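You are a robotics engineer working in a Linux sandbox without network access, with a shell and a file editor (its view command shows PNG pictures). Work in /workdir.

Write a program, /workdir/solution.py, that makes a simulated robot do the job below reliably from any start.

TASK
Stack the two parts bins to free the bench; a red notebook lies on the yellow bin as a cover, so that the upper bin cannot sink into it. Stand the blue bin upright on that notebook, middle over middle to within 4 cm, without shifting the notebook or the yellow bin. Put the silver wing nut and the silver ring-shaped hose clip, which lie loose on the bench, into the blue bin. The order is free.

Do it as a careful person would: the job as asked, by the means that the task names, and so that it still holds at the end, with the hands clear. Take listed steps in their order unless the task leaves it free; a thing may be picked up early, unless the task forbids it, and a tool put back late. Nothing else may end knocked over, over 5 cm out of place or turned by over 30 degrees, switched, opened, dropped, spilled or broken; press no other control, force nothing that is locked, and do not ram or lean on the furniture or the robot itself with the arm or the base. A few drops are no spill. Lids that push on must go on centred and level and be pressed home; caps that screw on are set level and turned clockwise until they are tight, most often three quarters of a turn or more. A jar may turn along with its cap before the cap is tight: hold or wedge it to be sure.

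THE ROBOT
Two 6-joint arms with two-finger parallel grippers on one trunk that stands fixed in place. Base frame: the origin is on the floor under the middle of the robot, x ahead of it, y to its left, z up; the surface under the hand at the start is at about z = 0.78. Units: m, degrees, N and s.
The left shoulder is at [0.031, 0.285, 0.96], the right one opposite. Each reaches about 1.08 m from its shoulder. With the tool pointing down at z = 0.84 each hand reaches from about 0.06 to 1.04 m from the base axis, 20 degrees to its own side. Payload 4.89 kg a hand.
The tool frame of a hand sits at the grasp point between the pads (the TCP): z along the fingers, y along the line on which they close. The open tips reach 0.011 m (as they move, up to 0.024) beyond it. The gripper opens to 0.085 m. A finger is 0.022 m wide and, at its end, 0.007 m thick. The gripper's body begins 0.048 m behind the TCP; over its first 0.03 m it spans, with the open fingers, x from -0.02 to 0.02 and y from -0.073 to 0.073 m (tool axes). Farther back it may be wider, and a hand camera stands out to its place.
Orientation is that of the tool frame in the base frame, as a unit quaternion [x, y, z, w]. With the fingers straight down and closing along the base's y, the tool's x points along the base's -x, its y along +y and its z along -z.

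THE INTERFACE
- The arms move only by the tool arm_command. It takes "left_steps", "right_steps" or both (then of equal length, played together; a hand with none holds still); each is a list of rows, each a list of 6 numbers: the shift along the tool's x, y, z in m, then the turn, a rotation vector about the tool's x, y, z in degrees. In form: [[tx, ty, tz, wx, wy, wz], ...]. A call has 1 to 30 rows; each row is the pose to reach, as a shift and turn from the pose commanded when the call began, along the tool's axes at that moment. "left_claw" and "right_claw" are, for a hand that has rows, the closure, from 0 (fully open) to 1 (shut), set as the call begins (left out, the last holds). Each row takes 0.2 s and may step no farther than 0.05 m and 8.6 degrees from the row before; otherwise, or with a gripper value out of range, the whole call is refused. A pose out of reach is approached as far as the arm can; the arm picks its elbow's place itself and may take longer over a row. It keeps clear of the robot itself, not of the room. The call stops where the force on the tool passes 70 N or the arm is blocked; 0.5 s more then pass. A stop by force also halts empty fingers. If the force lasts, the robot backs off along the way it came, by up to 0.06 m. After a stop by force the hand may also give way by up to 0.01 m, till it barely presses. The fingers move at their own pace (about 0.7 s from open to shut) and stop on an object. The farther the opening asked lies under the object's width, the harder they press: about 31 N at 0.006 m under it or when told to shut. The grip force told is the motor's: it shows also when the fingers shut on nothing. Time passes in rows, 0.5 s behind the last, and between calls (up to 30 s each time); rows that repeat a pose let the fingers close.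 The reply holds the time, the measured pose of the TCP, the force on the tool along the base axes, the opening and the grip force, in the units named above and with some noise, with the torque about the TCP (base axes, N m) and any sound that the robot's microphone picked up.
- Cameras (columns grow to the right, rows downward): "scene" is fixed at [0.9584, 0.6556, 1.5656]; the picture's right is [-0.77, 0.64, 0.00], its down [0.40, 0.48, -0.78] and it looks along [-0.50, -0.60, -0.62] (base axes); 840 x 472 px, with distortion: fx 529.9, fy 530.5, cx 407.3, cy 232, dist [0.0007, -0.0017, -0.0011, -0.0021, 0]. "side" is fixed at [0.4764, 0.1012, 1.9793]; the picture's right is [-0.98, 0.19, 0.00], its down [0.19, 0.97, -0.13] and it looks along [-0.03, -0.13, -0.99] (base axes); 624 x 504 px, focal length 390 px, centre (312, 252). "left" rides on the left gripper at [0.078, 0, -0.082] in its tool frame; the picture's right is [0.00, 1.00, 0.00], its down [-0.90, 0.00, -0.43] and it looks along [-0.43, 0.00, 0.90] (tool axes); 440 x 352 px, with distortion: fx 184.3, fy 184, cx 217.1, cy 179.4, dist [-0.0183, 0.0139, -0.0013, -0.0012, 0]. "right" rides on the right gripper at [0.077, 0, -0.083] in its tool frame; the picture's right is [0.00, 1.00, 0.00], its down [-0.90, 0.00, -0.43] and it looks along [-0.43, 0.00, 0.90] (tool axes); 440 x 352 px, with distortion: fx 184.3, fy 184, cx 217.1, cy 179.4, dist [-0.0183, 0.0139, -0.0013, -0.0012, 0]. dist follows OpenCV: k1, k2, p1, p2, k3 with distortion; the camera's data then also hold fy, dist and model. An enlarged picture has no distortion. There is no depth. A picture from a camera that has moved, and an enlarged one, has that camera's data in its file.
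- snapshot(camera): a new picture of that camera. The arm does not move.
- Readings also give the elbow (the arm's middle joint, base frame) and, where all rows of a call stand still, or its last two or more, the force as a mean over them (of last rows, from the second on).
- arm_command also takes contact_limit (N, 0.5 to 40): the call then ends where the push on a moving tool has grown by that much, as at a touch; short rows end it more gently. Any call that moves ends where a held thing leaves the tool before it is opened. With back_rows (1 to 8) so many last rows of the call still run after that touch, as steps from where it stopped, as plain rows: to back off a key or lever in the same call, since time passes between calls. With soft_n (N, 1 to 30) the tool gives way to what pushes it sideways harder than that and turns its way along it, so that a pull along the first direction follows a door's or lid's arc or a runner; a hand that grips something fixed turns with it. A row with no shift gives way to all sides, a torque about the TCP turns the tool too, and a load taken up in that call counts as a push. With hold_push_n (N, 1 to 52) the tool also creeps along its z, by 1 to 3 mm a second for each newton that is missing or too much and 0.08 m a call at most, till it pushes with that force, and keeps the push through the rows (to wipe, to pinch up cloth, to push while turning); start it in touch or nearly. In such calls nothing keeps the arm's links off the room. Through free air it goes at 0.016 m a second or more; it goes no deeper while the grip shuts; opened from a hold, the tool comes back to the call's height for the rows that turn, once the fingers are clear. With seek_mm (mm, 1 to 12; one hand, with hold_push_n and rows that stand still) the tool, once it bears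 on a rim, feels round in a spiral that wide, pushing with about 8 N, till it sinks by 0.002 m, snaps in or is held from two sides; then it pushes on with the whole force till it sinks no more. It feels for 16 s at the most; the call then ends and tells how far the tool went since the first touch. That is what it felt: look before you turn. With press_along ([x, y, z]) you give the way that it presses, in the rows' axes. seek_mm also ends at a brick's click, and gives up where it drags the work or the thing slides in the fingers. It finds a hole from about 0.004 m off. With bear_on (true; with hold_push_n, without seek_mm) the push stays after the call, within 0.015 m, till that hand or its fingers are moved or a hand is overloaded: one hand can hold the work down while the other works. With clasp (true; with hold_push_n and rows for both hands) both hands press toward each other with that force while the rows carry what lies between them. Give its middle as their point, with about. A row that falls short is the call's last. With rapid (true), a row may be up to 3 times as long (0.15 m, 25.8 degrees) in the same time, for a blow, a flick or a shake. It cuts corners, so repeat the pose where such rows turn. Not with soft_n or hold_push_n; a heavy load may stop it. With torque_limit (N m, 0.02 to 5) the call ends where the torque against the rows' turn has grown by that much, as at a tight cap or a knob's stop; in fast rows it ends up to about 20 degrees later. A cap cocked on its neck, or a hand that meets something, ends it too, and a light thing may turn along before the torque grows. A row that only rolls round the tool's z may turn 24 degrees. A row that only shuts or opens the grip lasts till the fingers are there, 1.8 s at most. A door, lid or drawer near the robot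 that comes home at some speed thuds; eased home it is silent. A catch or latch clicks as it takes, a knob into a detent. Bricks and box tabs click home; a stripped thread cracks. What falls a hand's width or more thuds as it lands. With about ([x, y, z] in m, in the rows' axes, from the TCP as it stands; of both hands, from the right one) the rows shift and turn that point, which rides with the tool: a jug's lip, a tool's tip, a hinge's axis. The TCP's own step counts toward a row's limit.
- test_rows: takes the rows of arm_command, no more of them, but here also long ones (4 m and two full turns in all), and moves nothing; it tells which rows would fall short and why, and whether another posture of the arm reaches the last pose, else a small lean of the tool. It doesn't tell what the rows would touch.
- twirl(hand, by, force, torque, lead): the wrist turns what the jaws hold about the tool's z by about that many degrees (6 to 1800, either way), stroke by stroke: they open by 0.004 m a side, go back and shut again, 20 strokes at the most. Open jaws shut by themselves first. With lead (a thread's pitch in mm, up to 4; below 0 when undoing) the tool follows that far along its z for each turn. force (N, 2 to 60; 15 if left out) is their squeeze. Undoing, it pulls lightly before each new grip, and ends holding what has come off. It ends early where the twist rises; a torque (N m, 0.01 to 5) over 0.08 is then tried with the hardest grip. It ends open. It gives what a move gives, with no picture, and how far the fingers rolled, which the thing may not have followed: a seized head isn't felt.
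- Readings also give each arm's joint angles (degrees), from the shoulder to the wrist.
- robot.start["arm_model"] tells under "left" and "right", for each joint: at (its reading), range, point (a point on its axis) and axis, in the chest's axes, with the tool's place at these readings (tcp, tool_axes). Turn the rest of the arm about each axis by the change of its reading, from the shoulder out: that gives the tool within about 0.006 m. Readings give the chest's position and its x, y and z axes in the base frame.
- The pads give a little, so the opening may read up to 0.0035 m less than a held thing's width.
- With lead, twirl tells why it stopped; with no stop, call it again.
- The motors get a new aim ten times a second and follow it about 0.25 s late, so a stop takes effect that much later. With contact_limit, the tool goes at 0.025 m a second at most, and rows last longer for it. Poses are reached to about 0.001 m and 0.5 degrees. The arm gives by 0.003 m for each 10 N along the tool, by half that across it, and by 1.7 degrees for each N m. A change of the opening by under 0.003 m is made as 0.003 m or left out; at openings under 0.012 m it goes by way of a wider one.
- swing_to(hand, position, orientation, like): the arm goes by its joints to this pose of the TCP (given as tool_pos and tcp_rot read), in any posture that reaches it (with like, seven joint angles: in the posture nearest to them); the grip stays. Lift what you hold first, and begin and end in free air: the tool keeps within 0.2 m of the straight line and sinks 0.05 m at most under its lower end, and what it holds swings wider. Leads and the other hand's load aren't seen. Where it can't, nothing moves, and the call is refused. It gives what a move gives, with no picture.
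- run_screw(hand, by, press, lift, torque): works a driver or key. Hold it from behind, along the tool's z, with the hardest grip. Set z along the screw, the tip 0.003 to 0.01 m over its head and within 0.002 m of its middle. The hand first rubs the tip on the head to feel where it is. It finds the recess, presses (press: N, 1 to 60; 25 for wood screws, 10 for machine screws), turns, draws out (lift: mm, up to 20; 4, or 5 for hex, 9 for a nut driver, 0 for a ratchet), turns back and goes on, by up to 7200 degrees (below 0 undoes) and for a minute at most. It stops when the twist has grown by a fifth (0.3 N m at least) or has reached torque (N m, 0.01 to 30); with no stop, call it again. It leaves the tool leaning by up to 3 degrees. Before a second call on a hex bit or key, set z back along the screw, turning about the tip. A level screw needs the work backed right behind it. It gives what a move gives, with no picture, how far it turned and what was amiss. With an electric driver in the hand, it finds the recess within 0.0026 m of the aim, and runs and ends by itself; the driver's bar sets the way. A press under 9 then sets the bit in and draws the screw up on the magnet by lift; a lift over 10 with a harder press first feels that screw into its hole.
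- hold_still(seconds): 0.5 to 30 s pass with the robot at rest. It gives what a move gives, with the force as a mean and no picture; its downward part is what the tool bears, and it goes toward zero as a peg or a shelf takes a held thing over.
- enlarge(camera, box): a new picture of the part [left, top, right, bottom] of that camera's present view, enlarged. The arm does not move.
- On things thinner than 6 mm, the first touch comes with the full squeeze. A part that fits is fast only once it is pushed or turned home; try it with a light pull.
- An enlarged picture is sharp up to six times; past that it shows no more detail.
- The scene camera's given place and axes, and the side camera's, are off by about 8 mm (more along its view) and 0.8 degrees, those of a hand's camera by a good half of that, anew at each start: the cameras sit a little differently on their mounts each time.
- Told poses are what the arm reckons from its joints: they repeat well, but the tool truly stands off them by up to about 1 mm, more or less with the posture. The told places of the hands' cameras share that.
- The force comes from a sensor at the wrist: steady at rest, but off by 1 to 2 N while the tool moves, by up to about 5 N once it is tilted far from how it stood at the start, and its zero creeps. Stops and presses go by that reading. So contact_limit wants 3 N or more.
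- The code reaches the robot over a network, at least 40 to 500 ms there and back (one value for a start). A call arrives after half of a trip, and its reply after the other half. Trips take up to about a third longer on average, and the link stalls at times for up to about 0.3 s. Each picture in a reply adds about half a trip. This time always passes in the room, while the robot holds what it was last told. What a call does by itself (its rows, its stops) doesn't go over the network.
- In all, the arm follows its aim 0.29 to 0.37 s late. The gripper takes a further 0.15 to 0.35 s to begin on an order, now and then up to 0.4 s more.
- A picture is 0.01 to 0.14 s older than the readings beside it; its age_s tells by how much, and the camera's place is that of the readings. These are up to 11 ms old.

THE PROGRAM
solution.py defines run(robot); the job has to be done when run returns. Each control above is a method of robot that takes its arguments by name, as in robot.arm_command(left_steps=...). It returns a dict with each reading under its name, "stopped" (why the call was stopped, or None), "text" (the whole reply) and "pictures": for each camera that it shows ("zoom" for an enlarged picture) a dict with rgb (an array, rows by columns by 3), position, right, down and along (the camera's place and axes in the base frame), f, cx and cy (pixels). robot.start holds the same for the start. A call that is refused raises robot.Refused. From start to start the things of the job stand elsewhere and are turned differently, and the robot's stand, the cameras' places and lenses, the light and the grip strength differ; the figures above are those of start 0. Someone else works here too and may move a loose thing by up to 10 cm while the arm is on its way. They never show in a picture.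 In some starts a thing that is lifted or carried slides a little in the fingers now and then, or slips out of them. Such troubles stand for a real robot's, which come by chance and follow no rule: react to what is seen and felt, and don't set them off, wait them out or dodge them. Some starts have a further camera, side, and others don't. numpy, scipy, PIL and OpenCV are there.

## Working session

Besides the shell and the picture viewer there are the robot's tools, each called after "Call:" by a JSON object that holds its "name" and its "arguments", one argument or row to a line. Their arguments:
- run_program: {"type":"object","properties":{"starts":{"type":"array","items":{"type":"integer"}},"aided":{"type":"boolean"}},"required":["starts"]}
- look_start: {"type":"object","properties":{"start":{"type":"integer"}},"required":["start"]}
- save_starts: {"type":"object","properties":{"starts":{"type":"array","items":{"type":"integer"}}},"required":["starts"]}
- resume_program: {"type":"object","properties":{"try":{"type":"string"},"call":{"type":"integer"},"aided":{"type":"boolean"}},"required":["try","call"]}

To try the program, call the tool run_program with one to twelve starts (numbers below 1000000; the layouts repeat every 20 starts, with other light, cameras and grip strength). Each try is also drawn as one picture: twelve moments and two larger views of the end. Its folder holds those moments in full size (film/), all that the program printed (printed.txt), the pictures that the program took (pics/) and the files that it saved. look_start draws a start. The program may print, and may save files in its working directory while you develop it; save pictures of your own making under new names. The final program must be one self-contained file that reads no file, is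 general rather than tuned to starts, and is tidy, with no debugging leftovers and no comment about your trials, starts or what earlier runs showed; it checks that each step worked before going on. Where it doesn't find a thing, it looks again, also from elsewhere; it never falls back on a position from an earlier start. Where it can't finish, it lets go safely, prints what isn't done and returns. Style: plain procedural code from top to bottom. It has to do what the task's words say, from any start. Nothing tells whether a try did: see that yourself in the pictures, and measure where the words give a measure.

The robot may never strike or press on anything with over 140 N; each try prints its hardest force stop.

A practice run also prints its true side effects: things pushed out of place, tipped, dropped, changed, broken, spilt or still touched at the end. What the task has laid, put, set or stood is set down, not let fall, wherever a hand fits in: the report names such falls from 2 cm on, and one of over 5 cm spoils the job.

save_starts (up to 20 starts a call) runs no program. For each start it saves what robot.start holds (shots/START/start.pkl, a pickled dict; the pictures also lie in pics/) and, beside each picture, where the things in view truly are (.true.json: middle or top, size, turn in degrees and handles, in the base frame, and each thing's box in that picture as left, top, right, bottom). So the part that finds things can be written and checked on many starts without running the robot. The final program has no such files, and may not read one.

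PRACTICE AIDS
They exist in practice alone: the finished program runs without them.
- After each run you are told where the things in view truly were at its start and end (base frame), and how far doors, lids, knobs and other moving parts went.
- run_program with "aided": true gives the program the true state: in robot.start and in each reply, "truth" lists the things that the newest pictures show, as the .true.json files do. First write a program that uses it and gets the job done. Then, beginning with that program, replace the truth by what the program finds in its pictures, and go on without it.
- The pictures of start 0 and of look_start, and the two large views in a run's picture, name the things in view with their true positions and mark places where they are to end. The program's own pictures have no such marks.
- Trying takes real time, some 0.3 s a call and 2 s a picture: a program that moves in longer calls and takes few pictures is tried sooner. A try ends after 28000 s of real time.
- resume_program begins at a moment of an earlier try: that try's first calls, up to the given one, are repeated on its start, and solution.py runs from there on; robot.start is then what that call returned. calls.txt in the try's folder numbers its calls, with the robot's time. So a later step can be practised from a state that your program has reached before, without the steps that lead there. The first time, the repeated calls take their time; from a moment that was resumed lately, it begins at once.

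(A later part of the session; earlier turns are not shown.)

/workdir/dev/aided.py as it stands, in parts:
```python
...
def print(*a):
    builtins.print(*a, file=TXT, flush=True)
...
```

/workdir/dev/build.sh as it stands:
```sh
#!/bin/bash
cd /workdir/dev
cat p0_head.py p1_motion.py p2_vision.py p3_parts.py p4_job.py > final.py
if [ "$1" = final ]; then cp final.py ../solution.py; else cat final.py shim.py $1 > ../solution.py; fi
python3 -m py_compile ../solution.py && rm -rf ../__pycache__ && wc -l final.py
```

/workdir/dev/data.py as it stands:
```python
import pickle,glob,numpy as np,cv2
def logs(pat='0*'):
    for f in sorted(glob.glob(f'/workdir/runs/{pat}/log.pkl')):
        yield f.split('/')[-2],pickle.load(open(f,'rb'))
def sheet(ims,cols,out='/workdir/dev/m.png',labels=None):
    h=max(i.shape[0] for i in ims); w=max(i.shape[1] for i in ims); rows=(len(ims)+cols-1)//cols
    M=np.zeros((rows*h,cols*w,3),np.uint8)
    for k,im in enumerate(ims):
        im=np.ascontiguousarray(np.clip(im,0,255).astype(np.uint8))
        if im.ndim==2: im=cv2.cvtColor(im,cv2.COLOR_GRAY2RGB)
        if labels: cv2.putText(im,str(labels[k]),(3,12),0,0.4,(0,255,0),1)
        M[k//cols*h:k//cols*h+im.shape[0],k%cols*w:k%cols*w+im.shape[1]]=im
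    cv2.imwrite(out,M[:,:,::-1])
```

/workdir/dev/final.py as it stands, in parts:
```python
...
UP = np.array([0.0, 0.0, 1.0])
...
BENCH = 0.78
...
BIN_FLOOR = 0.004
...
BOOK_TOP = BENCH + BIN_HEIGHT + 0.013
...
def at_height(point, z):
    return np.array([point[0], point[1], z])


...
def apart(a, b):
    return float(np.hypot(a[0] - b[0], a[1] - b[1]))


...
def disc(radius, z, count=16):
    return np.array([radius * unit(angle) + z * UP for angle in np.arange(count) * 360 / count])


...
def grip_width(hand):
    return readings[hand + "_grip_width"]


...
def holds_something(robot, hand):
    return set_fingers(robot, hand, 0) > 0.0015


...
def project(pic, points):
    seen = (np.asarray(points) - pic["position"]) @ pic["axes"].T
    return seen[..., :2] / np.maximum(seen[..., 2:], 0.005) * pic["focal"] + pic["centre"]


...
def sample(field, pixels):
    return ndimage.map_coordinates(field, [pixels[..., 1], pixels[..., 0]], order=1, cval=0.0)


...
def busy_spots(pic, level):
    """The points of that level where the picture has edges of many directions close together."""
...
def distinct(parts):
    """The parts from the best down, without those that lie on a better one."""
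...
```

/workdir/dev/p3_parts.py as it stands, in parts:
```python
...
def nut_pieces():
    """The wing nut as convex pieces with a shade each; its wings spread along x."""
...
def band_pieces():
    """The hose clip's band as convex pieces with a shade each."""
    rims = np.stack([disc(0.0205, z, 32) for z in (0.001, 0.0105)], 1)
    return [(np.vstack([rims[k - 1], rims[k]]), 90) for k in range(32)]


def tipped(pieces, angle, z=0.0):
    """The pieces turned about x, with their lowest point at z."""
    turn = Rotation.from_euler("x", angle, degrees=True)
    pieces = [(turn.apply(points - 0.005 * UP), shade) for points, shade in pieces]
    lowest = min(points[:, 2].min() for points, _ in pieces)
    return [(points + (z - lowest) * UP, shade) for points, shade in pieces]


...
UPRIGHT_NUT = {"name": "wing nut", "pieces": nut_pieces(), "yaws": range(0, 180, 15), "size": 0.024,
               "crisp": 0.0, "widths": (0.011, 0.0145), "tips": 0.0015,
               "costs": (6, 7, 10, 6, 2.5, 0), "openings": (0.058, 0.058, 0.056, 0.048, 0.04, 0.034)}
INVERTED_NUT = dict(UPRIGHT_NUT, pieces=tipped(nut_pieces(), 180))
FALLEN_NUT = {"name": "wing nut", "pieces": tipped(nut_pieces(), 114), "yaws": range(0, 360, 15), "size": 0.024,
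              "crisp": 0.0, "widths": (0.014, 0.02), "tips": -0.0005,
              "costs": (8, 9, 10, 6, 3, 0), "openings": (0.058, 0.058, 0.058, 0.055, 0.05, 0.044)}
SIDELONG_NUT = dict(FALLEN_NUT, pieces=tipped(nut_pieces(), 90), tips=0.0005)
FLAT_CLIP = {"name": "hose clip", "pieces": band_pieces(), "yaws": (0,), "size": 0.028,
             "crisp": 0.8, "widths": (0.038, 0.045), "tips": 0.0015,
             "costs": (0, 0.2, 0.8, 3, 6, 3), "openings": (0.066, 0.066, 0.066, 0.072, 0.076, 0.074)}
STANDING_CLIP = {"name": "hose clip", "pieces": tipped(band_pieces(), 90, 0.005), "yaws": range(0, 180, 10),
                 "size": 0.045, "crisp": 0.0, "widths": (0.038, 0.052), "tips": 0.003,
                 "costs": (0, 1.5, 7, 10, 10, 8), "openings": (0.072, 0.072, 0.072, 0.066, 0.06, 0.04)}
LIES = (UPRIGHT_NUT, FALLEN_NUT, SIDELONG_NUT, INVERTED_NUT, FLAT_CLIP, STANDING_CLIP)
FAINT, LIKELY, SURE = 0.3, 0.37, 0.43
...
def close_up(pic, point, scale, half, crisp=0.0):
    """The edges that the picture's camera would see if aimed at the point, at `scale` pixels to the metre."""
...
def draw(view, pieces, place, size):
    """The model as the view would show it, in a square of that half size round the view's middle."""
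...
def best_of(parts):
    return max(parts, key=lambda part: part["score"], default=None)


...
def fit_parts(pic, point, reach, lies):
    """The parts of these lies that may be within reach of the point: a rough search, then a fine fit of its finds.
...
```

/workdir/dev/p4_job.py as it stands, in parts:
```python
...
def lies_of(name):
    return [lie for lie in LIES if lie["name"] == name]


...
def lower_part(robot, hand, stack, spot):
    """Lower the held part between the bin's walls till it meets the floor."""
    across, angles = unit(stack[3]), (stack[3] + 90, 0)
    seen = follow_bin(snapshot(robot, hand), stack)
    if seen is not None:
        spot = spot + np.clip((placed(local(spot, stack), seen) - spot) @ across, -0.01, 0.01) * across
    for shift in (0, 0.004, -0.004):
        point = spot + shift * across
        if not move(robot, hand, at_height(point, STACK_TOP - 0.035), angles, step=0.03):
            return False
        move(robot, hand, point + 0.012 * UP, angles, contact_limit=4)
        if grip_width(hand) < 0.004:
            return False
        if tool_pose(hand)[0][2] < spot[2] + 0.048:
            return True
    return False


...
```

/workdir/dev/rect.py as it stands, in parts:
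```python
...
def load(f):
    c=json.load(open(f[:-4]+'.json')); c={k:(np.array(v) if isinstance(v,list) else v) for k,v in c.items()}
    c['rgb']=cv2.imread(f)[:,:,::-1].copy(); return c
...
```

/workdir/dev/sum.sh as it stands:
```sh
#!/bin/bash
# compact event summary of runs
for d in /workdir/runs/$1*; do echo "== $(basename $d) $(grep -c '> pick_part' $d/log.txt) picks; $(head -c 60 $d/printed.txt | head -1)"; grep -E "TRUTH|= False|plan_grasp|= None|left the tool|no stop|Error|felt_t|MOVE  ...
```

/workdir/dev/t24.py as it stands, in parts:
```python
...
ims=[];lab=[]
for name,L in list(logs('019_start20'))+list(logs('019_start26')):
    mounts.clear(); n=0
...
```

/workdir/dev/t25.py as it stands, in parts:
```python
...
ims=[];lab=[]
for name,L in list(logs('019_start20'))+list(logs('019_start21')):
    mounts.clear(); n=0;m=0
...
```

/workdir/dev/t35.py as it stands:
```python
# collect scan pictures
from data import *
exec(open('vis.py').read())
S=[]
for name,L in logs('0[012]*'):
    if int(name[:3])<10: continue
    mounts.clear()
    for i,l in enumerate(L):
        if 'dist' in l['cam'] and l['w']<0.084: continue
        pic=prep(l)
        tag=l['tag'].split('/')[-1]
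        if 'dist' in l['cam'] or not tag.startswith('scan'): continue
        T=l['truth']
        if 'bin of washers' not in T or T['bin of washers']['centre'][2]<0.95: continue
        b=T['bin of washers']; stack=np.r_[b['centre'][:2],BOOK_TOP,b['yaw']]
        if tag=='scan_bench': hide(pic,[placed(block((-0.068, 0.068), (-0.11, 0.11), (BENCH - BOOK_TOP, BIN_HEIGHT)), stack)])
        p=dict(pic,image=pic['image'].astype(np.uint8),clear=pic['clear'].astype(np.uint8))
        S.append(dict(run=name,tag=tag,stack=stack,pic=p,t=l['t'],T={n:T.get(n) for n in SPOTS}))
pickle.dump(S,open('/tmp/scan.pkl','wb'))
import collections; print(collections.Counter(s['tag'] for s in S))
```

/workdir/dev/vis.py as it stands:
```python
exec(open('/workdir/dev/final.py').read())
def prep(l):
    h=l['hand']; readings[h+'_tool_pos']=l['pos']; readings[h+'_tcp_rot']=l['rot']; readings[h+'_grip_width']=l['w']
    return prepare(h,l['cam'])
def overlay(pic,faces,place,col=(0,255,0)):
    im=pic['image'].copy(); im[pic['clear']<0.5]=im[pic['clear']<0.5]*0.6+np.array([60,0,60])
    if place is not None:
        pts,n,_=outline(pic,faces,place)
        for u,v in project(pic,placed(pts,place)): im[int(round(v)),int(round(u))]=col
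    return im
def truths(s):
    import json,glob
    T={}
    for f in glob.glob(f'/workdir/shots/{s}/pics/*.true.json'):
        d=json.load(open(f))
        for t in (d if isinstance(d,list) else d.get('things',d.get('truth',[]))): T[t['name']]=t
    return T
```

```bash
cd /workdir && sed -n '/put_in_bin wing/,/put_in_bin hose/p' runs/022_start65/log.txt | cut -c1-200 | grep -v -E "look =|scan_bench left|> find_part|> hover|> pick_part|hover_over_part =|find_part ="; dev/sum.sh 022 40 | cut -c1-900 | sed -E 's/\| [0-9.]+ TRUTH [a-z ]+\[[^]]*, (1\.0[0-9]*|0\.9[0-9]*)\][^|]*//g' | grep -v "^==" | cut -c120-
```

```text
  62.0  > put_in_bin wing nut [ 0.6818 -0.0009  0.918  89.8749] [ 0.6787 -0.0037  0.918  90.2085]
  65.3    scan_bench = (<hose4 0.63 [ 0.639  0.278  0.78  95.   ] err 2.5> <wing0 0.46 [  0.563   0.152   0.78  152.   ] err 2.4> <wing1 0.32 [  0.823   0.262   0.78  135.   ] err 284.0> <wing3 0.31 [
  65.3     fits (<wing0 0.49 [  0.563   0.152   0.78  150.   ] err 1.9> <wing1 0.26 [  0.561   0.148   0.78  324.   ] err 4.4> <wing3 0.26 [  0.565   0.156   0.78  112.   ] err 5.1>)
  65.3    look_closer = <wing0 0.49 [  0.563   0.152   0.78  150.   ] err 1.9>
  65.3   plan_grasp = ((-30 -5) 0.034 0)
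  86.1    follow <wing0 0.57 [  0.56   0.15   0.78 146.  ] err 1.7>
  90.2    follow <wing0 0.56 [  0.56    0.151   0.78  146.   ] err 1.3>
  95.6    set_fingers = 0.0123
  95.6   pick_part = True
  95.6   > carry_part left [ 0.6787 -0.0037  0.918  90.2085] [ 0.6367 -0.0039  0.922 ]
 109.0   carry_part = True
 109.0   > lower_part left [ 0.6787 -0.0037  0.918  90.2085] [ 0.6367 -0.0039  0.922 ]
 109.0    TRUTH wing nut [0.636, -0.004, 1.071] 180.0 5
 109.0     outline score 0.94 err [-8.5 -1.4]
 109.0    follow_bin = [ 0.6675 -0.0034  0.918  90.4595]
 113.9    MOVE SHORT left [ 0.6367 -0.0037  0.934 ] [ 0.6374 -0.003   0.9552] stopped in row 3 (left hand): the force on the tool changed by as much as was asked; the c w 0.0028 g 22.5 F [-0.3, 0.8, 0
 113.9   lower_part = False
 115.1   set_fingers = 0.0028
 131.6   MOVE SHORT left [0.6365 0.196  0.795 ] [0.6364 0.1958 0.8158] stopped in row 9 (left hand): the force on the tool changed by as much as was asked; the c w 0.0028 g 22.7 F [0.2, 0.2, 0.5] [-0.
 133.3   set_fingers = 0.0227
 144.8      TRUTH wing nut [0.638, 0.197, 0.79] -180.0 0
 144.8    scan_bench = (<hose4 0.61 [ 0.639  0.278  0.78  90.   ] err 2.4> <wing0 0.58 [0.64  0.196 0.78  2.   ] err 1.9> <wing0 0.32 [  0.858   0.387   0.78  171.   ] err 290.9> <wing1 0.31 [  0.823 
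 144.8     fits (<wing0 0.60 [0.639 0.196 0.78  2.   ] err 1.5> <wing1 0.21 [  0.638   0.192   0.78  332.   ] err 4.8> <wing2 0.18 [ 0.642  0.21   0.78  -2.   ] err 13.7> <wing3 0.26 [  0.639   0.2   
 144.8    look_closer = <wing0 0.60 [0.639 0.196 0.78  2.   ] err 1.5>
 144.8   plan_grasp = ((2 0) 0.034 0)
 166.0    follow <wing0 0.62 [0.638 0.196 0.78  0.   ] err 1.4>
 170.2    follow <wing0 0.62 [0.637 0.196 0.78  0.   ] err 1.2>
 175.4    set_fingers = 0.0123
 175.4   pick_part = True
 175.4   > carry_part left [ 0.6787 -0.0037  0.918  90.2085] [ 0.6367 -0.0039  0.922 ]
 182.2    MOVE SHORT left [0.698  0.1963 0.835 ] [0.6811 0.1968 0.8358] stopped in row 7 (left hand): the held thing left the tool; the commanded pose is now the  w 0.0 g 20.1 F [-0.4, 0.2, -0.4] [-0.
 182.2   carry_part = False
 183.3   set_fingers = 0
 190.5      TRUTH wing nut [0.645, 0.19, 0.791] 90.0 50
 190.5    scan_bench = (<hose4 0.59 [ 0.639  0.278  0.78  95.   ] err 2.4> <wing0 0.32 [  0.858   0.387   0.78  169.   ] err 290.1> <wing1 0.31 [  0.823   0.262   0.78  135.   ] err 191.9> <wing2 0.29
 190.5     fits (<wing0 0.28 [  0.858   0.387   0.78  169.   ] err 290.1> <wing1 0.23 [  0.861   0.391   0.78  137.   ] err 294.9> <wing2 0.28 [  0.848   0.375   0.78  315.   ] err 274.8> <wing3 0.26 
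 190.5    look_closer = None
 190.5     fits (<wing0 0.25 [ 0.811  0.251  0.78  17.   ] err 177.0> <wing1 0.31 [  0.823   0.262   0.78  135.   ] err 191.9> <wing2 0.28 [  0.822   0.261   0.78  139.   ] err 191.0>)
 190.5    look_closer = None
 190.5    > scan_bin left [ 0.6787 -0.0037  0.918  90.2085]
 206.9    scan_bin = (<wing3 0.30 [ 0.745 -0.043  0.922 -4.   ] err 253.1> <wing3 0.29 [ 0.764 -0.005  0.922 -8.   ] err 228.2> <wing1 0.23 [ 0.593  0.035  0.922 42.   ] err 163.8> <wing1 0.23 [  0.78
 214.2    scan_bench = (<hose4 0.68 [ 0.639  0.277  0.78  85.   ] err 3.3> <wing3 0.32 [ 0.648  0.189  0.78  76.   ] err 3.0> <wing2 0.26 [ 0.569  0.065  0.78  43.   ] err 146.6> <wing3 0.23 [  0.623 
 214.2     fits (<wing1 0.21 [ 0.648  0.192  0.78  45.   ] err 3.6> <wing2 0.21 [  0.652   0.19    0.78  293.   ] err 6.7> <wing3 0.27 [ 0.645  0.187  0.78  83.   ] err 3.4>)
 214.2    look_closer = None
 222.5    scan_bench = (<hose4 0.55 [ 0.639  0.28   0.78  80.   ] err 1.9> <wing1 0.33 [ 0.817  0.375  0.78  49.   ] err 252.6> <wing2 0.31 [  0.837   0.265   0.78  135.   ] err 205.9> <wing0 0.29 [ 0
 222.5     fits (<wing0 0.23 [ 0.815  0.379  0.78  37.   ] err 254.3> <wing1 0.31 [ 0.816  0.374  0.78  53.   ] err 250.9> <wing2 0.28 [ 0.816  0.377  0.78  45.   ] err 253.4>)
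 222.5    look_closer = None
 222.5     fits (<wing1 0.28 [  0.823   0.264   0.78  135.   ] err 192.7> <wing2 0.33 [  0.836   0.266   0.78  131.   ] err 205.3>)
 222.5    look_closer = None
 235.2    scan_bench = (<hose4 0.57 [ 0.64   0.278  0.78  75.   ] err 3.0> <hose5 0.36 [  0.816   0.345   0.78  102.   ] err 190.5> <wing3 0.34 [0.666 0.07  0.78  2.   ] err 121.4> <wing3 0.32 [ 0.776
 235.2     fits (<wing0 0.29 [ 0.666  0.066  0.78  22.   ] err 126.0> <wing1 0.21 [ 0.67   0.063  0.78  49.   ] err 128.9>)
 235.2    look_closer = None
 235.2     fits (<wing0 0.22 [  0.773   0.077   0.78  -12.   ] err 171.1> <wing1 0.25 [  0.784   0.071   0.78  355.   ] err 183.6>)
 235.2    look_closer = None
 235.2     fits (<wing1 0.22 [ 0.84   0.371  0.78  60.   ] err 266.0> <wing2 0.32 [ 0.838  0.372  0.78  52.   ] err 265.6>)
 235.2    look_closer = None
 249.1    scan_bench = (<hose4 0.57 [ 0.638  0.279  0.78  80.   ] err 1.0> <wing2 0.17 [  0.504   0.691   0.78  223.   ] err 520.2>)
 249.1    > scan_bench right [ 0.6787 -0.3237  0.78  ] [ 0.6787 -0.0037  0.918  90.2085]
 257.9    scan_bench = (<wing0 0.34 [  0.83   -0.456   0.78  122.   ] err 671.5> <wing2 0.23 [  0.498  -0.369   0.78  227.   ] err 578.2> <hose5 0.20 [ 0.816 -0.407  0.78  46.   ] err 709.7> <wing0 0.
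 257.9     fits (<wing0 0.35 [  0.829  -0.456   0.78  118.   ] err 671.4> <wing1 0.27 [ 0.833 -0.456  0.78  81.   ] err 672.9> <wing2 0.23 [ 0.814 -0.461  0.78  99.   ] err 672.9> <wing3 0.23 [ 0.823 
 257.9    look_closer = None
 257.9    > scan_bench right [ 0.5787 -0.1037  0.78  ] [ 0.6787 -0.0037  0.918  90.2085]
 265.5    scan_bench = ()
 274.6    scan_bench = (<wing2 0.33 [  0.803   0.967   0.78  126.   ] err 792.7> <wing0 0.29 [  0.877   0.678   0.78  156.   ] err 540.0> <wing1 0.27 [ 0.877  0.714  0.78  61.   ] err 573.1> <wing3 0.
 274.6     fits (<wing0 0.27 [  0.809   0.971   0.78  116.   ] err 798.5> <wing1 0.23 [  0.809   0.971   0.78  118.   ] err 798.3> <wing2 0.21 [  0.807   0.969   0.78  114.   ] err 796.0>)
 274.6    look_closer = None
 274.6  put_in_bin = False
 274.6  > put_in_bin hose clip [ 0.6818 -0.0009  0.918  89.8749] [ 0.6787 -0.0037  0.918  90.2085]
plan ((-113 -30) 0.04 0)| 110.4 left [0.5656 0.2009 0.8341] [0.5651 0.1849 0.8342] the held thing left the tool w 0.0 g 29.7| 110.4 carry_part = False| 119.6 TRUTH wing nut [0.565, 0.139, 0.79] 71.0 0| 119.6 plan ((-109 -20) 0.034 0)| 147.5 TRUTH wing nut [0.606, 0.174, 0.79] 70.0 0| 149.3 pick_part = False| 156.4 plan ((-109 0) 0.034 0)| 214.1 plan ((-30 0) 0.066 0)| 244.0 left [0.6564 0.2004 1.088 ] [0.6555 0.1993 1.089 ] the held thing left the tool w 0.0308 g 0.0| 244.0 carry_part = False| 247.9 TRUTH hose clip [0.61, 0.308, 0.785] 166.0 175| 247.9 plan ((70 0) 0.066 0)| 283.9 left [0.6565 0.2006 0.835 ] [0.6553 0.2032 0.83
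| 65.3 plan ((-45 0) 0.034 0)| 105.3 pick_part = False| 109.6 TRUTH wing nut [0.604, 0.438, 0.79] 128.0 0| 109.6 plan ((-52 -5) 0.034 0)| 163.7 plan ((-55 0) 0.066 0)
7.4 plan ((-30 -5) 0.034 0)| 129.1 plan ((-10 0) 0.066 0)
75.9 plan ((-99 -15) 0.034 0)| 112.3 TRUTH wing nut [0.626, 0.067, 0.79] -103.0 0| 114.2 pick_part = False| 120.9 plan ((-93 -30) 0.036 0)| 170.4 left [0.7012 0.1485 1.088 ] [0.7017 0.1492 1.0886] the held thing left the tool w 0.0 g 31.4| 170.4 carry_part = False| 174.4 TRUTH wing nut [0.614, 0.146, 0.79] 6.0 0| 174.4 plan ((7 0) 0.034 0)| 229.5 plan ((-50 0) 0.066 0)| 256.8 left [0.701 0.1488 0.835 ] [0.7003 0.1488 0.8351] the held thing left the tool w 0.0308 g 0.0| 256.8 carry_part = False| 262.2 TRUTH hose clip [0.716, 0.193, 0.786] -92.0 0| 262.2 plan ((-5 0) 0.066 0)| 299.8 left [0.701 0.1488 0.835 ] [0.7189 0.1895 0.8
 plan ((-92 -35) 0.058 0)| 128.9 TRUTH wing nut [0.728, 0.122, 0.79] -2.0 0| 128.9 plan ((0 0) 0.034 0)| 188.7 plan ((-5 0) 0.066 0)
 70.0 plan ((-69 0) 0.034 0)| 96.5 TRUTH wing nut [0.573, 0.349, 0.79] -65.0 0| 98.1 pick_part = False| 103.0 plan ((-66 0) 0.034 0)| 154.7 plan ((70 0) 0.066 0)
.8 plan ((-85 0) 0.034 0)| 132.6 plan ((-35 0) 0.066 0)
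4.7 plan ((66 0) 0.034 0)| 113.1 pick_part = False| 118.7 TRUTH wing nut [0.606, 0.199, 0.79] 74.0 0| 118.7 plan ((55 0) 0.038 0)| 189.2 plan ((55 0) 0.066 0)
 66.3 plan ((62 0) 0.034 0)| 130.7 plan ((-85 0) 0.066 0)
lan ((-95 -25) 0.034 0)| 149.2 plan ((40 0) 0.066 0)| 166.6 TRUTH hose clip [0.601, 0.381, 0.786] 160.0 0| 168.9 pick_part = False| 173.6 plan ((85 0) 0.066 0)
| 72.3 plan ((-83 -30) 0.058 0)| 119.9 TRUTH wing nut [0.613, 0.168, 0.79] 16.0 0| 119.9 plan ((15 0) 0.034 0)| 183.3 plan ((-120 -10) 0.066 0)
65.3 plan ((-30 -5) 0.034 0)| 113.9 lower_part = False| 144.8 TRUTH wing nut [0.638, 0.197, 0.79] -180.0 0| 144.8 plan ((2 0) 0.034 0)| 182.2 left [0.698 0.1963 0.835 ] [0.6811 0.1968 0.8358] the held thing left the tool w 0.0 g 20.1| 182.2 carry_part = False| 190.5 TRUTH wing nut [0.645, 0.19, 0.791] 90.0 50| 274.6 find_part = None| 274.6 put_in_bin = False| 274.6 plan ((-10 0) 0.066 0)
```

```bash
cd /workdir/dev && cat > t39.py <<'E'
from data import *
exec(open('vis.py').read())
name,L=next(logs('022_start65'))
ims=[];lab=[]
for l in L:
    if 'dist' in l['cam'] and l['w']<0.084: continue
    pic=prep(l)
    t=l['truth'].get('wing nut')
    if l['t']>185 and 'dist' not in l['cam'] and t:
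        c=np.array(t['centre']); uv=project(pic,c)
        if 30<uv[0]<410 and 30<uv[1]<322 and sample(pic['clear'],uv[None])[0]>0.5:
            s=0.035*pic['focal'][0]/np.linalg.norm(c-pic['position'])
            M=np.float32([[s/120,0,uv[0]-s],[0,s/120,uv[1]-s]])
            ims.append(cv2.warpAffine(pic['image'],M,(240,240),flags=cv2.INTER_CUBIC|cv2.WARP_INVERSE_MAP)); lab.append('%.0f %s'%(l['t'],np.round(pic['position']-c,2)))
print(t)
sheet(ims[:10],5,labels=lab)
E
python3 t39.py
```

```text
{'name': 'wing nut', 'centre': [0.645, 0.19, 0.791], 'size': [0.038, 0.012, 0.019], 'yaw': 90.0, 'tilt': 50, 'foot_top_z': [0.77, 0.812]}
```

View /workdir/dev/m.png

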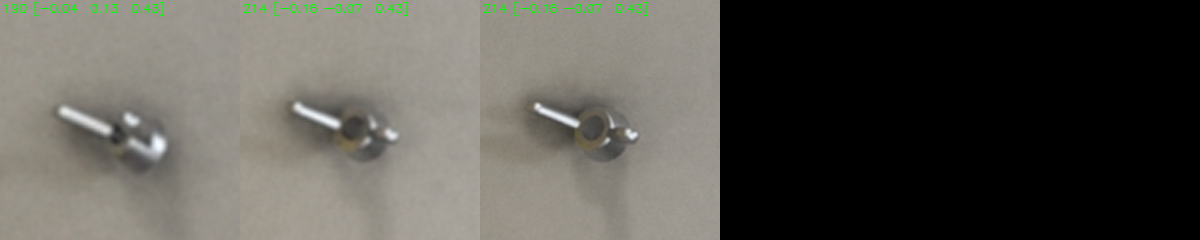

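```bash
cd /workdir && tail -3 runs/019_start23/calls.txt | cut -c1-200; printf 'def run(robot):\n    robot.hold_still(seconds=1)\n' > solution.py
```

```text
85 159.7 s arm_command
86 159.8 s snapshot
87 164.1 s arm_command
```

Call:
{"name": "resume_program", "arguments": {
  "try": "019_start23",
  "call": 87,
  "aided": true
}}

```text
start 23: the program ran to its end; ended at 166 s after 1 calls; force stops 0; side effects: none; picture: runs/023_start23/film.png
truly, at the start (base frame, m): bin of washers middle [0.658, -0.415, 0.842], turned -42.0 degrees; notebook middle [0.63, 0.0, 0.911], turned -90.0 degrees; wing nut middle [0.557, 0.114, 0.79], turned 36.0 degrees; hose clip middle [0.658, 0.361, 0.786], turned 57.0 degrees; clamp lever middle [0.874, -0.445, 0.954], turned to 0.0 degrees (shut 0.0, open 75.0); washer middle [0.574, -0.443, 0.785], turned -92.0 degrees; washer middle [0.598, -0.439, 0.785], turned 11.0 degrees; washer middle [0.569, -0.468, 0.785], turned 148.0 degrees; washer middle [0.593, -0.463, 0.785], turned 115.0 degrees
truly, at the end (base frame, m): bin of washers middle [0.634, -0.005, 0.98], turned -91.0 degrees; notebook middle [0.63, 0.0, 0.911], turned -90.0 degrees; wing nut middle [0.618, -0.006, 0.927], turned 55.0 degrees; hose clip middle [0.622, -0.005, 0.931], turned 85.0 degrees
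truly, parts that move: clamp lever turns from 0 (shut) to 75 (open) degrees: 0 at the start, 0 to 0 on the way, 0 at the end; front hold-down finger turns from 0 (shut) to 80 (open) degrees: 0 at the start, 0 to 0 on the way, 0 at the end; black star knob turns from 0 (shut) to 270 (open) degrees: 0 at the start, 0 to 0 on the way, 0 at the end; brass thumb screw turns from 0 (shut) to 360 (open) degrees: 0 at the start, 0 to 0 on the way, 0 at the end; front probe tip slides from 0 (shut) to 4 (open) mm: 3.2 at the start, 3.2 to 3.2 on the way, 3.2 at the end
```

```bash
cd /workdir/dev && python3 - <<'E'
def rep(f,*pairs):
    s=open(f).read()
    for a,b in pairs:
        assert s.count(a)==1,(f,a)
        s=s.replace(a,b)
    open(f,'w').write(s)
rep('p3_parts.py',
('''def tipped(pieces, angle, z=0.0):
    """The pieces turned about x, with their lowest point at z."""
    turn = Rotation.from_euler("x", angle, degrees=True)''','''def tipped(pieces, axis, angle, z=0.0):
    """The pieces turned about that axis, with their lowest point at z."""
    turn = Rotation.from_euler(axis, angle, degrees=True)'''),
('''INVERTED_NUT = dict(UPRIGHT_NUT, pieces=tipped(nut_pieces(), 180))
''','''INVERTED_NUT = dict(UPRIGHT_NUT, pieces=tipped(nut_pieces(), "x", 180))
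LEANING_NUT = dict(UPRIGHT_NUT, pieces=tipped(nut_pieces(), "y", 50), yaws=range(0, 360, 15), size=0.027)
'''),
('''FALLEN_NUT = {"name": "wing nut", "pieces": tipped(nut_pieces(), 114), "yaws": range(0, 360, 15), "size": 0.024,''',
 '''FALLEN_NUT = {"name": "wing nut", "pieces": tipped(nut_pieces(), "x", 114), "yaws": range(0, 360, 15), "size": 0.024,'''),
('tipped(nut_pieces(), 90)','tipped(nut_pieces(), "x", 90)'),
('tipped(band_pieces(), 90, 0.005)','tipped(band_pieces(), "x", 90, 0.005)'),
('LIES = (UPRIGHT_NUT, FALLEN_NUT, SIDELONG_NUT, INVERTED_NUT, FLAT_CLIP, STANDING_CLIP)','LIES = (UPRIGHT_NUT, FALLEN_NUT, SIDELONG_NUT, INVERTED_NUT, LEANING_NUT, FLAT_CLIP, STANDING_CLIP)'))
rep('p4_job.py',
('''        if grip_width(hand) < 0.004:
            return False
''','''        if not holds_something(robot, hand):
            return False
'''))
E
./build.sh && cat > t40.py <<'E'
from data import *
exec(open('vis.py').read())
name,L=next(logs('022_start65'))
ims=[];lab=[]
for l in L:
    if 'dist' in l['cam'] and l['w']<0.084: continue
    pic=prep(l)
    t=l['truth'].get('wing nut')
    if l['t']>185 and 'dist' not in l['cam'] and t:
        c=np.array(t['centre']); uv=project(pic,c)
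        if 30<uv[0]<410 and 30<uv[1]<322 and sample(pic['clear'],uv[None])[0]>0.5:
            P=fit_parts(pic,at_height(c,BENCH),0.02,lies_of('wing nut'))
            print([([x is p['lie'] for x in LIES].index(True),round(float(p['score']),2),np.round(p['place'],3)) for p in P])
            p=best_of(P); v=close_up(pic,p['place'][:3],3400,0.035)
            s=0.035*pic['focal'][0]/np.linalg.norm(c-pic['position']); uv=project(pic,p['place'][:3])
            M=np.float32([[s/120,0,uv[0]-s],[0,s/120,uv[1]-s]])
            ims.append(cv2.warpAffine(pic['image'],M,(240,240),flags=cv2.INTER_CUBIC|cv2.WARP_INVERSE_MAP))
            ims.append(draw(v,p['lie']['pieces'],p['place'],119))
sheet(ims[:10],6)
E
python3 t40.py
```

```text
1068 final.py
[(2, 0.14, array([ 0.64 ,  0.199,  0.78 , 56.   ])), (3, 0.24, array([ 0.65 ,  0.185,  0.78 , 56.   ])), (4, 0.31, array([6.49e-01, 1.92e-01, 7.80e-01, 2.53e+02]))]
[(1, 0.21, array([ 0.648,  0.192,  0.78 , 45.   ])), (2, 0.25, array([6.52e-01, 1.90e-01, 7.80e-01, 2.93e+02])), (3, 0.3, array([ 0.647,  0.189,  0.78 , 78.   ])), (4, 0.31, array([6.51e-01, 1.90e-01, 7.80e-01, 2.49e+02]))]
[(1, 0.22, array([ 0.648,  0.192,  0.78 , 45.   ])), (2, 0.21, array([6.52e-01, 1.90e-01, 7.80e-01, 2.93e+02])), (3, 0.29, array([ 0.644,  0.187,  0.78 , 85.   ])), (4, 0.33, array([6.48e-01, 1.90e-01, 7.80e-01, 2.55e+02]))]
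```

View /workdir/dev/m.png

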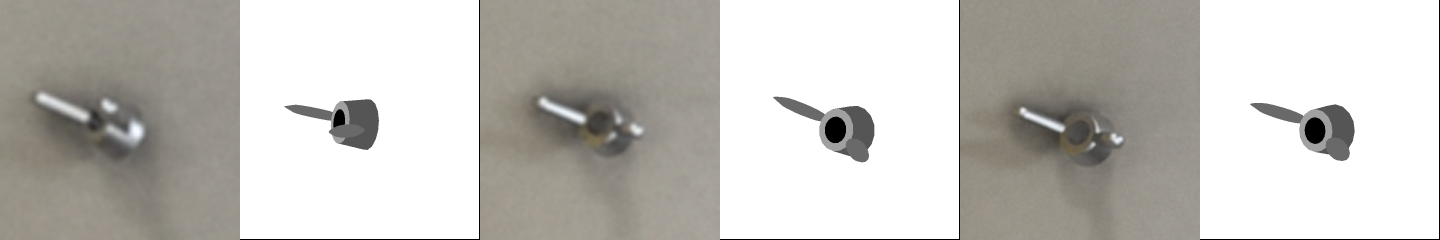

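```bash
cd /workdir/dev && python3 t35.py && cat > t41.py <<'E'
import sys,pickle,numpy as np,cv2
cv2.setNumThreads(1)
exec(open('final.py').read())
S=pickle.load(open('/tmp/scan.pkl','rb'))
k=int(sys.argv[1]); out=[]
for i,s in enumerate(S):
    if i%2!=k: continue
    if s['run'] in ('019_start26','019_start20') and s['t']>400: continue
    pic=dict(s['pic'],image=np.float32(s['pic']['image']),clear=np.float32(s['pic']['clear']))
    z=BENCH if s['tag']=='scan_bench' else BOOK_TOP+BIN_FLOOR
    parts=distinct([p for pt in busy_spots(pic,z) if abs(pt[0]-s['stack'][0])<0.21 for p in fit_parts(pic,pt,0.03,LIES)])
    for p in parts:
        out.append(dict(i=i,lie=[l is p['lie'] for l in LIES].index(True),place=p['place'],score=float(p['score'])))
pickle.dump(out,open('/tmp/cand%d.pkl'%k,'wb'))
E
(python3 t41.py 0 & python3 t41.py 1; wait) > /tmp/t41.txt 2>&1; cat /tmp/t41.txt; ls -la /tmp/cand*
```

```text
Counter({'scan_bench': 1484, 'scan_bin': 60})
Still running in the background as job /tmp/bash_jobs.1000/5cf552e4c31d (pid 7043).
```

```bash
ps aux | grep t41 | head -3; cat /tmp/t41.txt; ls /tmp/cand*
```

```text
agent     7581  0.0  0.0   4320  2676 ?        S    18:56   0:00 grep t41
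/tmp/cand1.pkl
```

```bash
cd /workdir/dev && cat > t42.py <<'E'
import sys,pickle,numpy as np,cv2
exec(open('final.py').read())
S=pickle.load(open('/tmp/scan.pkl','rb'))
C=pickle.load(open('/tmp/cand0.pkl','rb'))+pickle.load(open('/tmp/cand1.pkl','rb'))
for c in C:
    s=S[c['i']]; pic=dict(s['pic'],image=np.float32(s['pic']['image']),clear=np.float32(s['pic']['clear']))
    c['run'],c['t'],c['tag']=s['run'],s['t'],s['tag']
    c['true']=None
    for n,t in s['T'].items():
        if t and abs(t['centre'][2]-c['place'][2])<0.035 and apart(t['centre'],c['place'])<(0.02 if n=='wing nut' else 0.035): c['true']=n; c['tilt']=t['tilt']
    v=close_up(pic,c['place'][:3]+0.005*UP,1500,0.05,0.8)
    r=np.hypot(*(np.indices(v['energy'].shape)-v['centre'][0]))/v['scale']
    e=np.sqrt(v['energy'])
    px=project(pic,disc(0.04,0,24)+c['place'][:3])
    c['seen']=sample(pic['clear'],px).mean()
    c['out']=e[(r>0.031)&(r<0.048)].mean(); c['in']=e[r<0.012].mean(); c['col']=v['colour'][r<0.048].mean()
    c['uv']=project(pic,c['place'][:3])
pickle.dump(C,open('/tmp/C.pkl','wb'))
E
time python3 t42.py; cat > t43.py <<'E'
import pickle,numpy as np,cv2
C=pickle.load(open('/tmp/C.pkl','rb'))
N=[c for c in C if c['lie']<5 and c['tag']=='scan_bench']
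im=np.full((640,1240,3),255,np.uint8)
for k,(key,rng) in enumerate((('score',0.7),('in',0.9))):
  for c in sorted(N,key=lambda c:c['true'] is not None):
    col={None:(0,0,255),'wing nut':(0,160,0),'hose clip':(255,0,0)}[c['true']]
    cv2.circle(im,(int(20+620*k+min(c['out'],0.3)/0.3*580),int(620-c[key]/rng*600)),2,col,-1 if c['seen']>0.9 else 1)
  for v in np.arange(0,rng,0.1): cv2.putText(im,'%.1f'%v,(620*k,int(620-v/rng*600)),0,0.35,(0,0,0))
  for v in np.arange(0,0.3,0.05): cv2.putText(im,'%.2f'%v,(int(20+620*k+v/0.3*580),636),0,0.35,(0,0,0))
cv2.imwrite('m.png',im)
print(len(N))
for c in sorted([c for c in N if c['true']=='wing nut'],key=lambda c:c['score'])[:14]: print('T',c['run'],c['t'],c['lie'],c['tilt'],'%.2f out %.3f in %.2f seen %.1f'%(c['score'],c['out'],c['in'],c['seen']),c['uv'].round())
for c in sorted([c for c in N if c['true'] is None],key=lambda c:-c['score'])[:8]: print('F',c['run'],c['t'],c['lie'],'%.2f out %.3f in %.2f seen %.1f'%(c['score'],c['out'],c['in'],c['seen']),c['place'].round(2)[:2])
for c in sorted([c for c in N if c['true'] is None],key=lambda c:c['out'])[:12]: print('A',c['run'],c['t'],c['lie'],'%.2f out %.3f in %.2f seen %.1f'%(c['score'],c['out'],c['in'],c['seen']),c['place'].round(2)[:2])
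E
python3 t43.py
```

```text
2337
T 022_start65 190.5 4 50 0.31 out 0.012 in 0.40 seen 1.0 [233. 267.]
T 022_start65 214.2 3 50 0.32 out 0.011 in 0.37 seen 1.0 [155. 170.]
T 022_start65 235.2 4 50 0.37 out 0.010 in 0.44 seen 0.7 [126.  40.]
T 010_start6 303.5 2 90 0.43 out 0.139 in 0.46 seen 1.0 [ 75. 206.]
T 019_start22 64.7 0 0 0.45 out 0.056 in 0.41 seen 0.7 [127. 314.]
T 019_start22 64.7 0 0 0.46 out 0.058 in 0.41 seen 0.6 [85. 25.]
T 022_start65 65.3 0 0 0.46 out 0.023 in 0.41 seen 1.0 [166. 149.]
T 022_start45 67.4 0 0 0.48 out 0.040 in 0.42 seen 1.0 [162. 126.]
T 019_start23 62.7 0 0 0.48 out 0.072 in 0.42 seen 1.0 [108. 208.]
T 010_start3 64.5 0 0 0.48 out 0.085 in 0.44 seen 1.0 [108. 205.]
T 022_start43 72.7 0 0 0.49 out 0.032 in 0.42 seen 1.0 [123. 199.]
T 019_start22 92.1 0 0 0.49 out 0.030 in 0.39 seen 1.0 [126.  97.]
T 010_start2 62.7 0 0 0.50 out 0.051 in 0.42 seen 0.6 [78. 20.]
T 017_start14 60.9 0 0 0.50 out 0.018 in 0.38 seen 1.0 [196.  96.]
F 017_start16 224.5 3 0.44 out 0.073 in 0.47 seen 0.6 [0.4 0.2]
F 017_start16 69.7 3 0.42 out 0.074 in 0.49 seen 0.6 [0.4 0.2]
F 017_start16 261.7 3 0.41 out 0.075 in 0.47 seen 0.6 [0.4 0.2]
F 022_start57 66.3 3 0.41 out 0.088 in 0.53 seen 0.8 [0.41 0.24]
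F 019_start20 329.9 4 0.39 out 0.080 in 0.49 seen 1.0 [0.45 0.73]
F 019_start20 184.3 4 0.38 out 0.081 in 0.50 seen 1.0 [0.45 0.73]
F 010_start6 371.1 0 0.38 out 0.054 in 0.34 seen 1.0 [ 0.83 -0.5 ]
F 021_start36 78.5 1 0.38 out 0.159 in 0.25 seen 0.5 [0.74 0.34]
A 019_start20 352.3 3 0.28 out 0.008 in 0.23 seen 0.3 [0.55 0.18]
A 017_start15 65.9 4 0.32 out 0.008 in 0.20 seen 1.0 [0.77 0.37]
A 017_start15 122.1 4 0.33 out 0.008 in 0.20 seen 1.0 [0.77 0.37]
A 019_start26 199.3 4 0.36 out 0.010 in 0.18 seen 0.8 [0.87 0.32]
A 019_start20 210.2 3 0.30 out 0.010 in 0.23 seen 0.4 [0.55 0.18]
A 019_start26 364.8 4 0.36 out 0.011 in 0.18 seen 0.8 [0.87 0.32]
A 021_start35 160.4 4 0.33 out 0.012 in 0.22 seen 1.0 [0.77 0.37]
A 022_start43 247.9 0 0.26 out 0.012 in 0.17 seen 0.6 [0.52 0.06]
A 017_start13 268.9 4 0.34 out 0.013 in 0.20 seen 1.0 [0.82 0.37]
A 022_start43 289.2 0 0.26 out 0.013 in 0.17 seen 0.6 [0.52 0.06]
A 021_start35 66.4 4 0.34 out 0.013 in 0.22 seen 1.0 [0.77 0.37]
A 022_start43 156.4 0 0.26 out 0.013 in 0.17 seen 0.6 [0.52 0.06]
real	0m38.878s
user	0m37.526s
sys	0m1.169s
```

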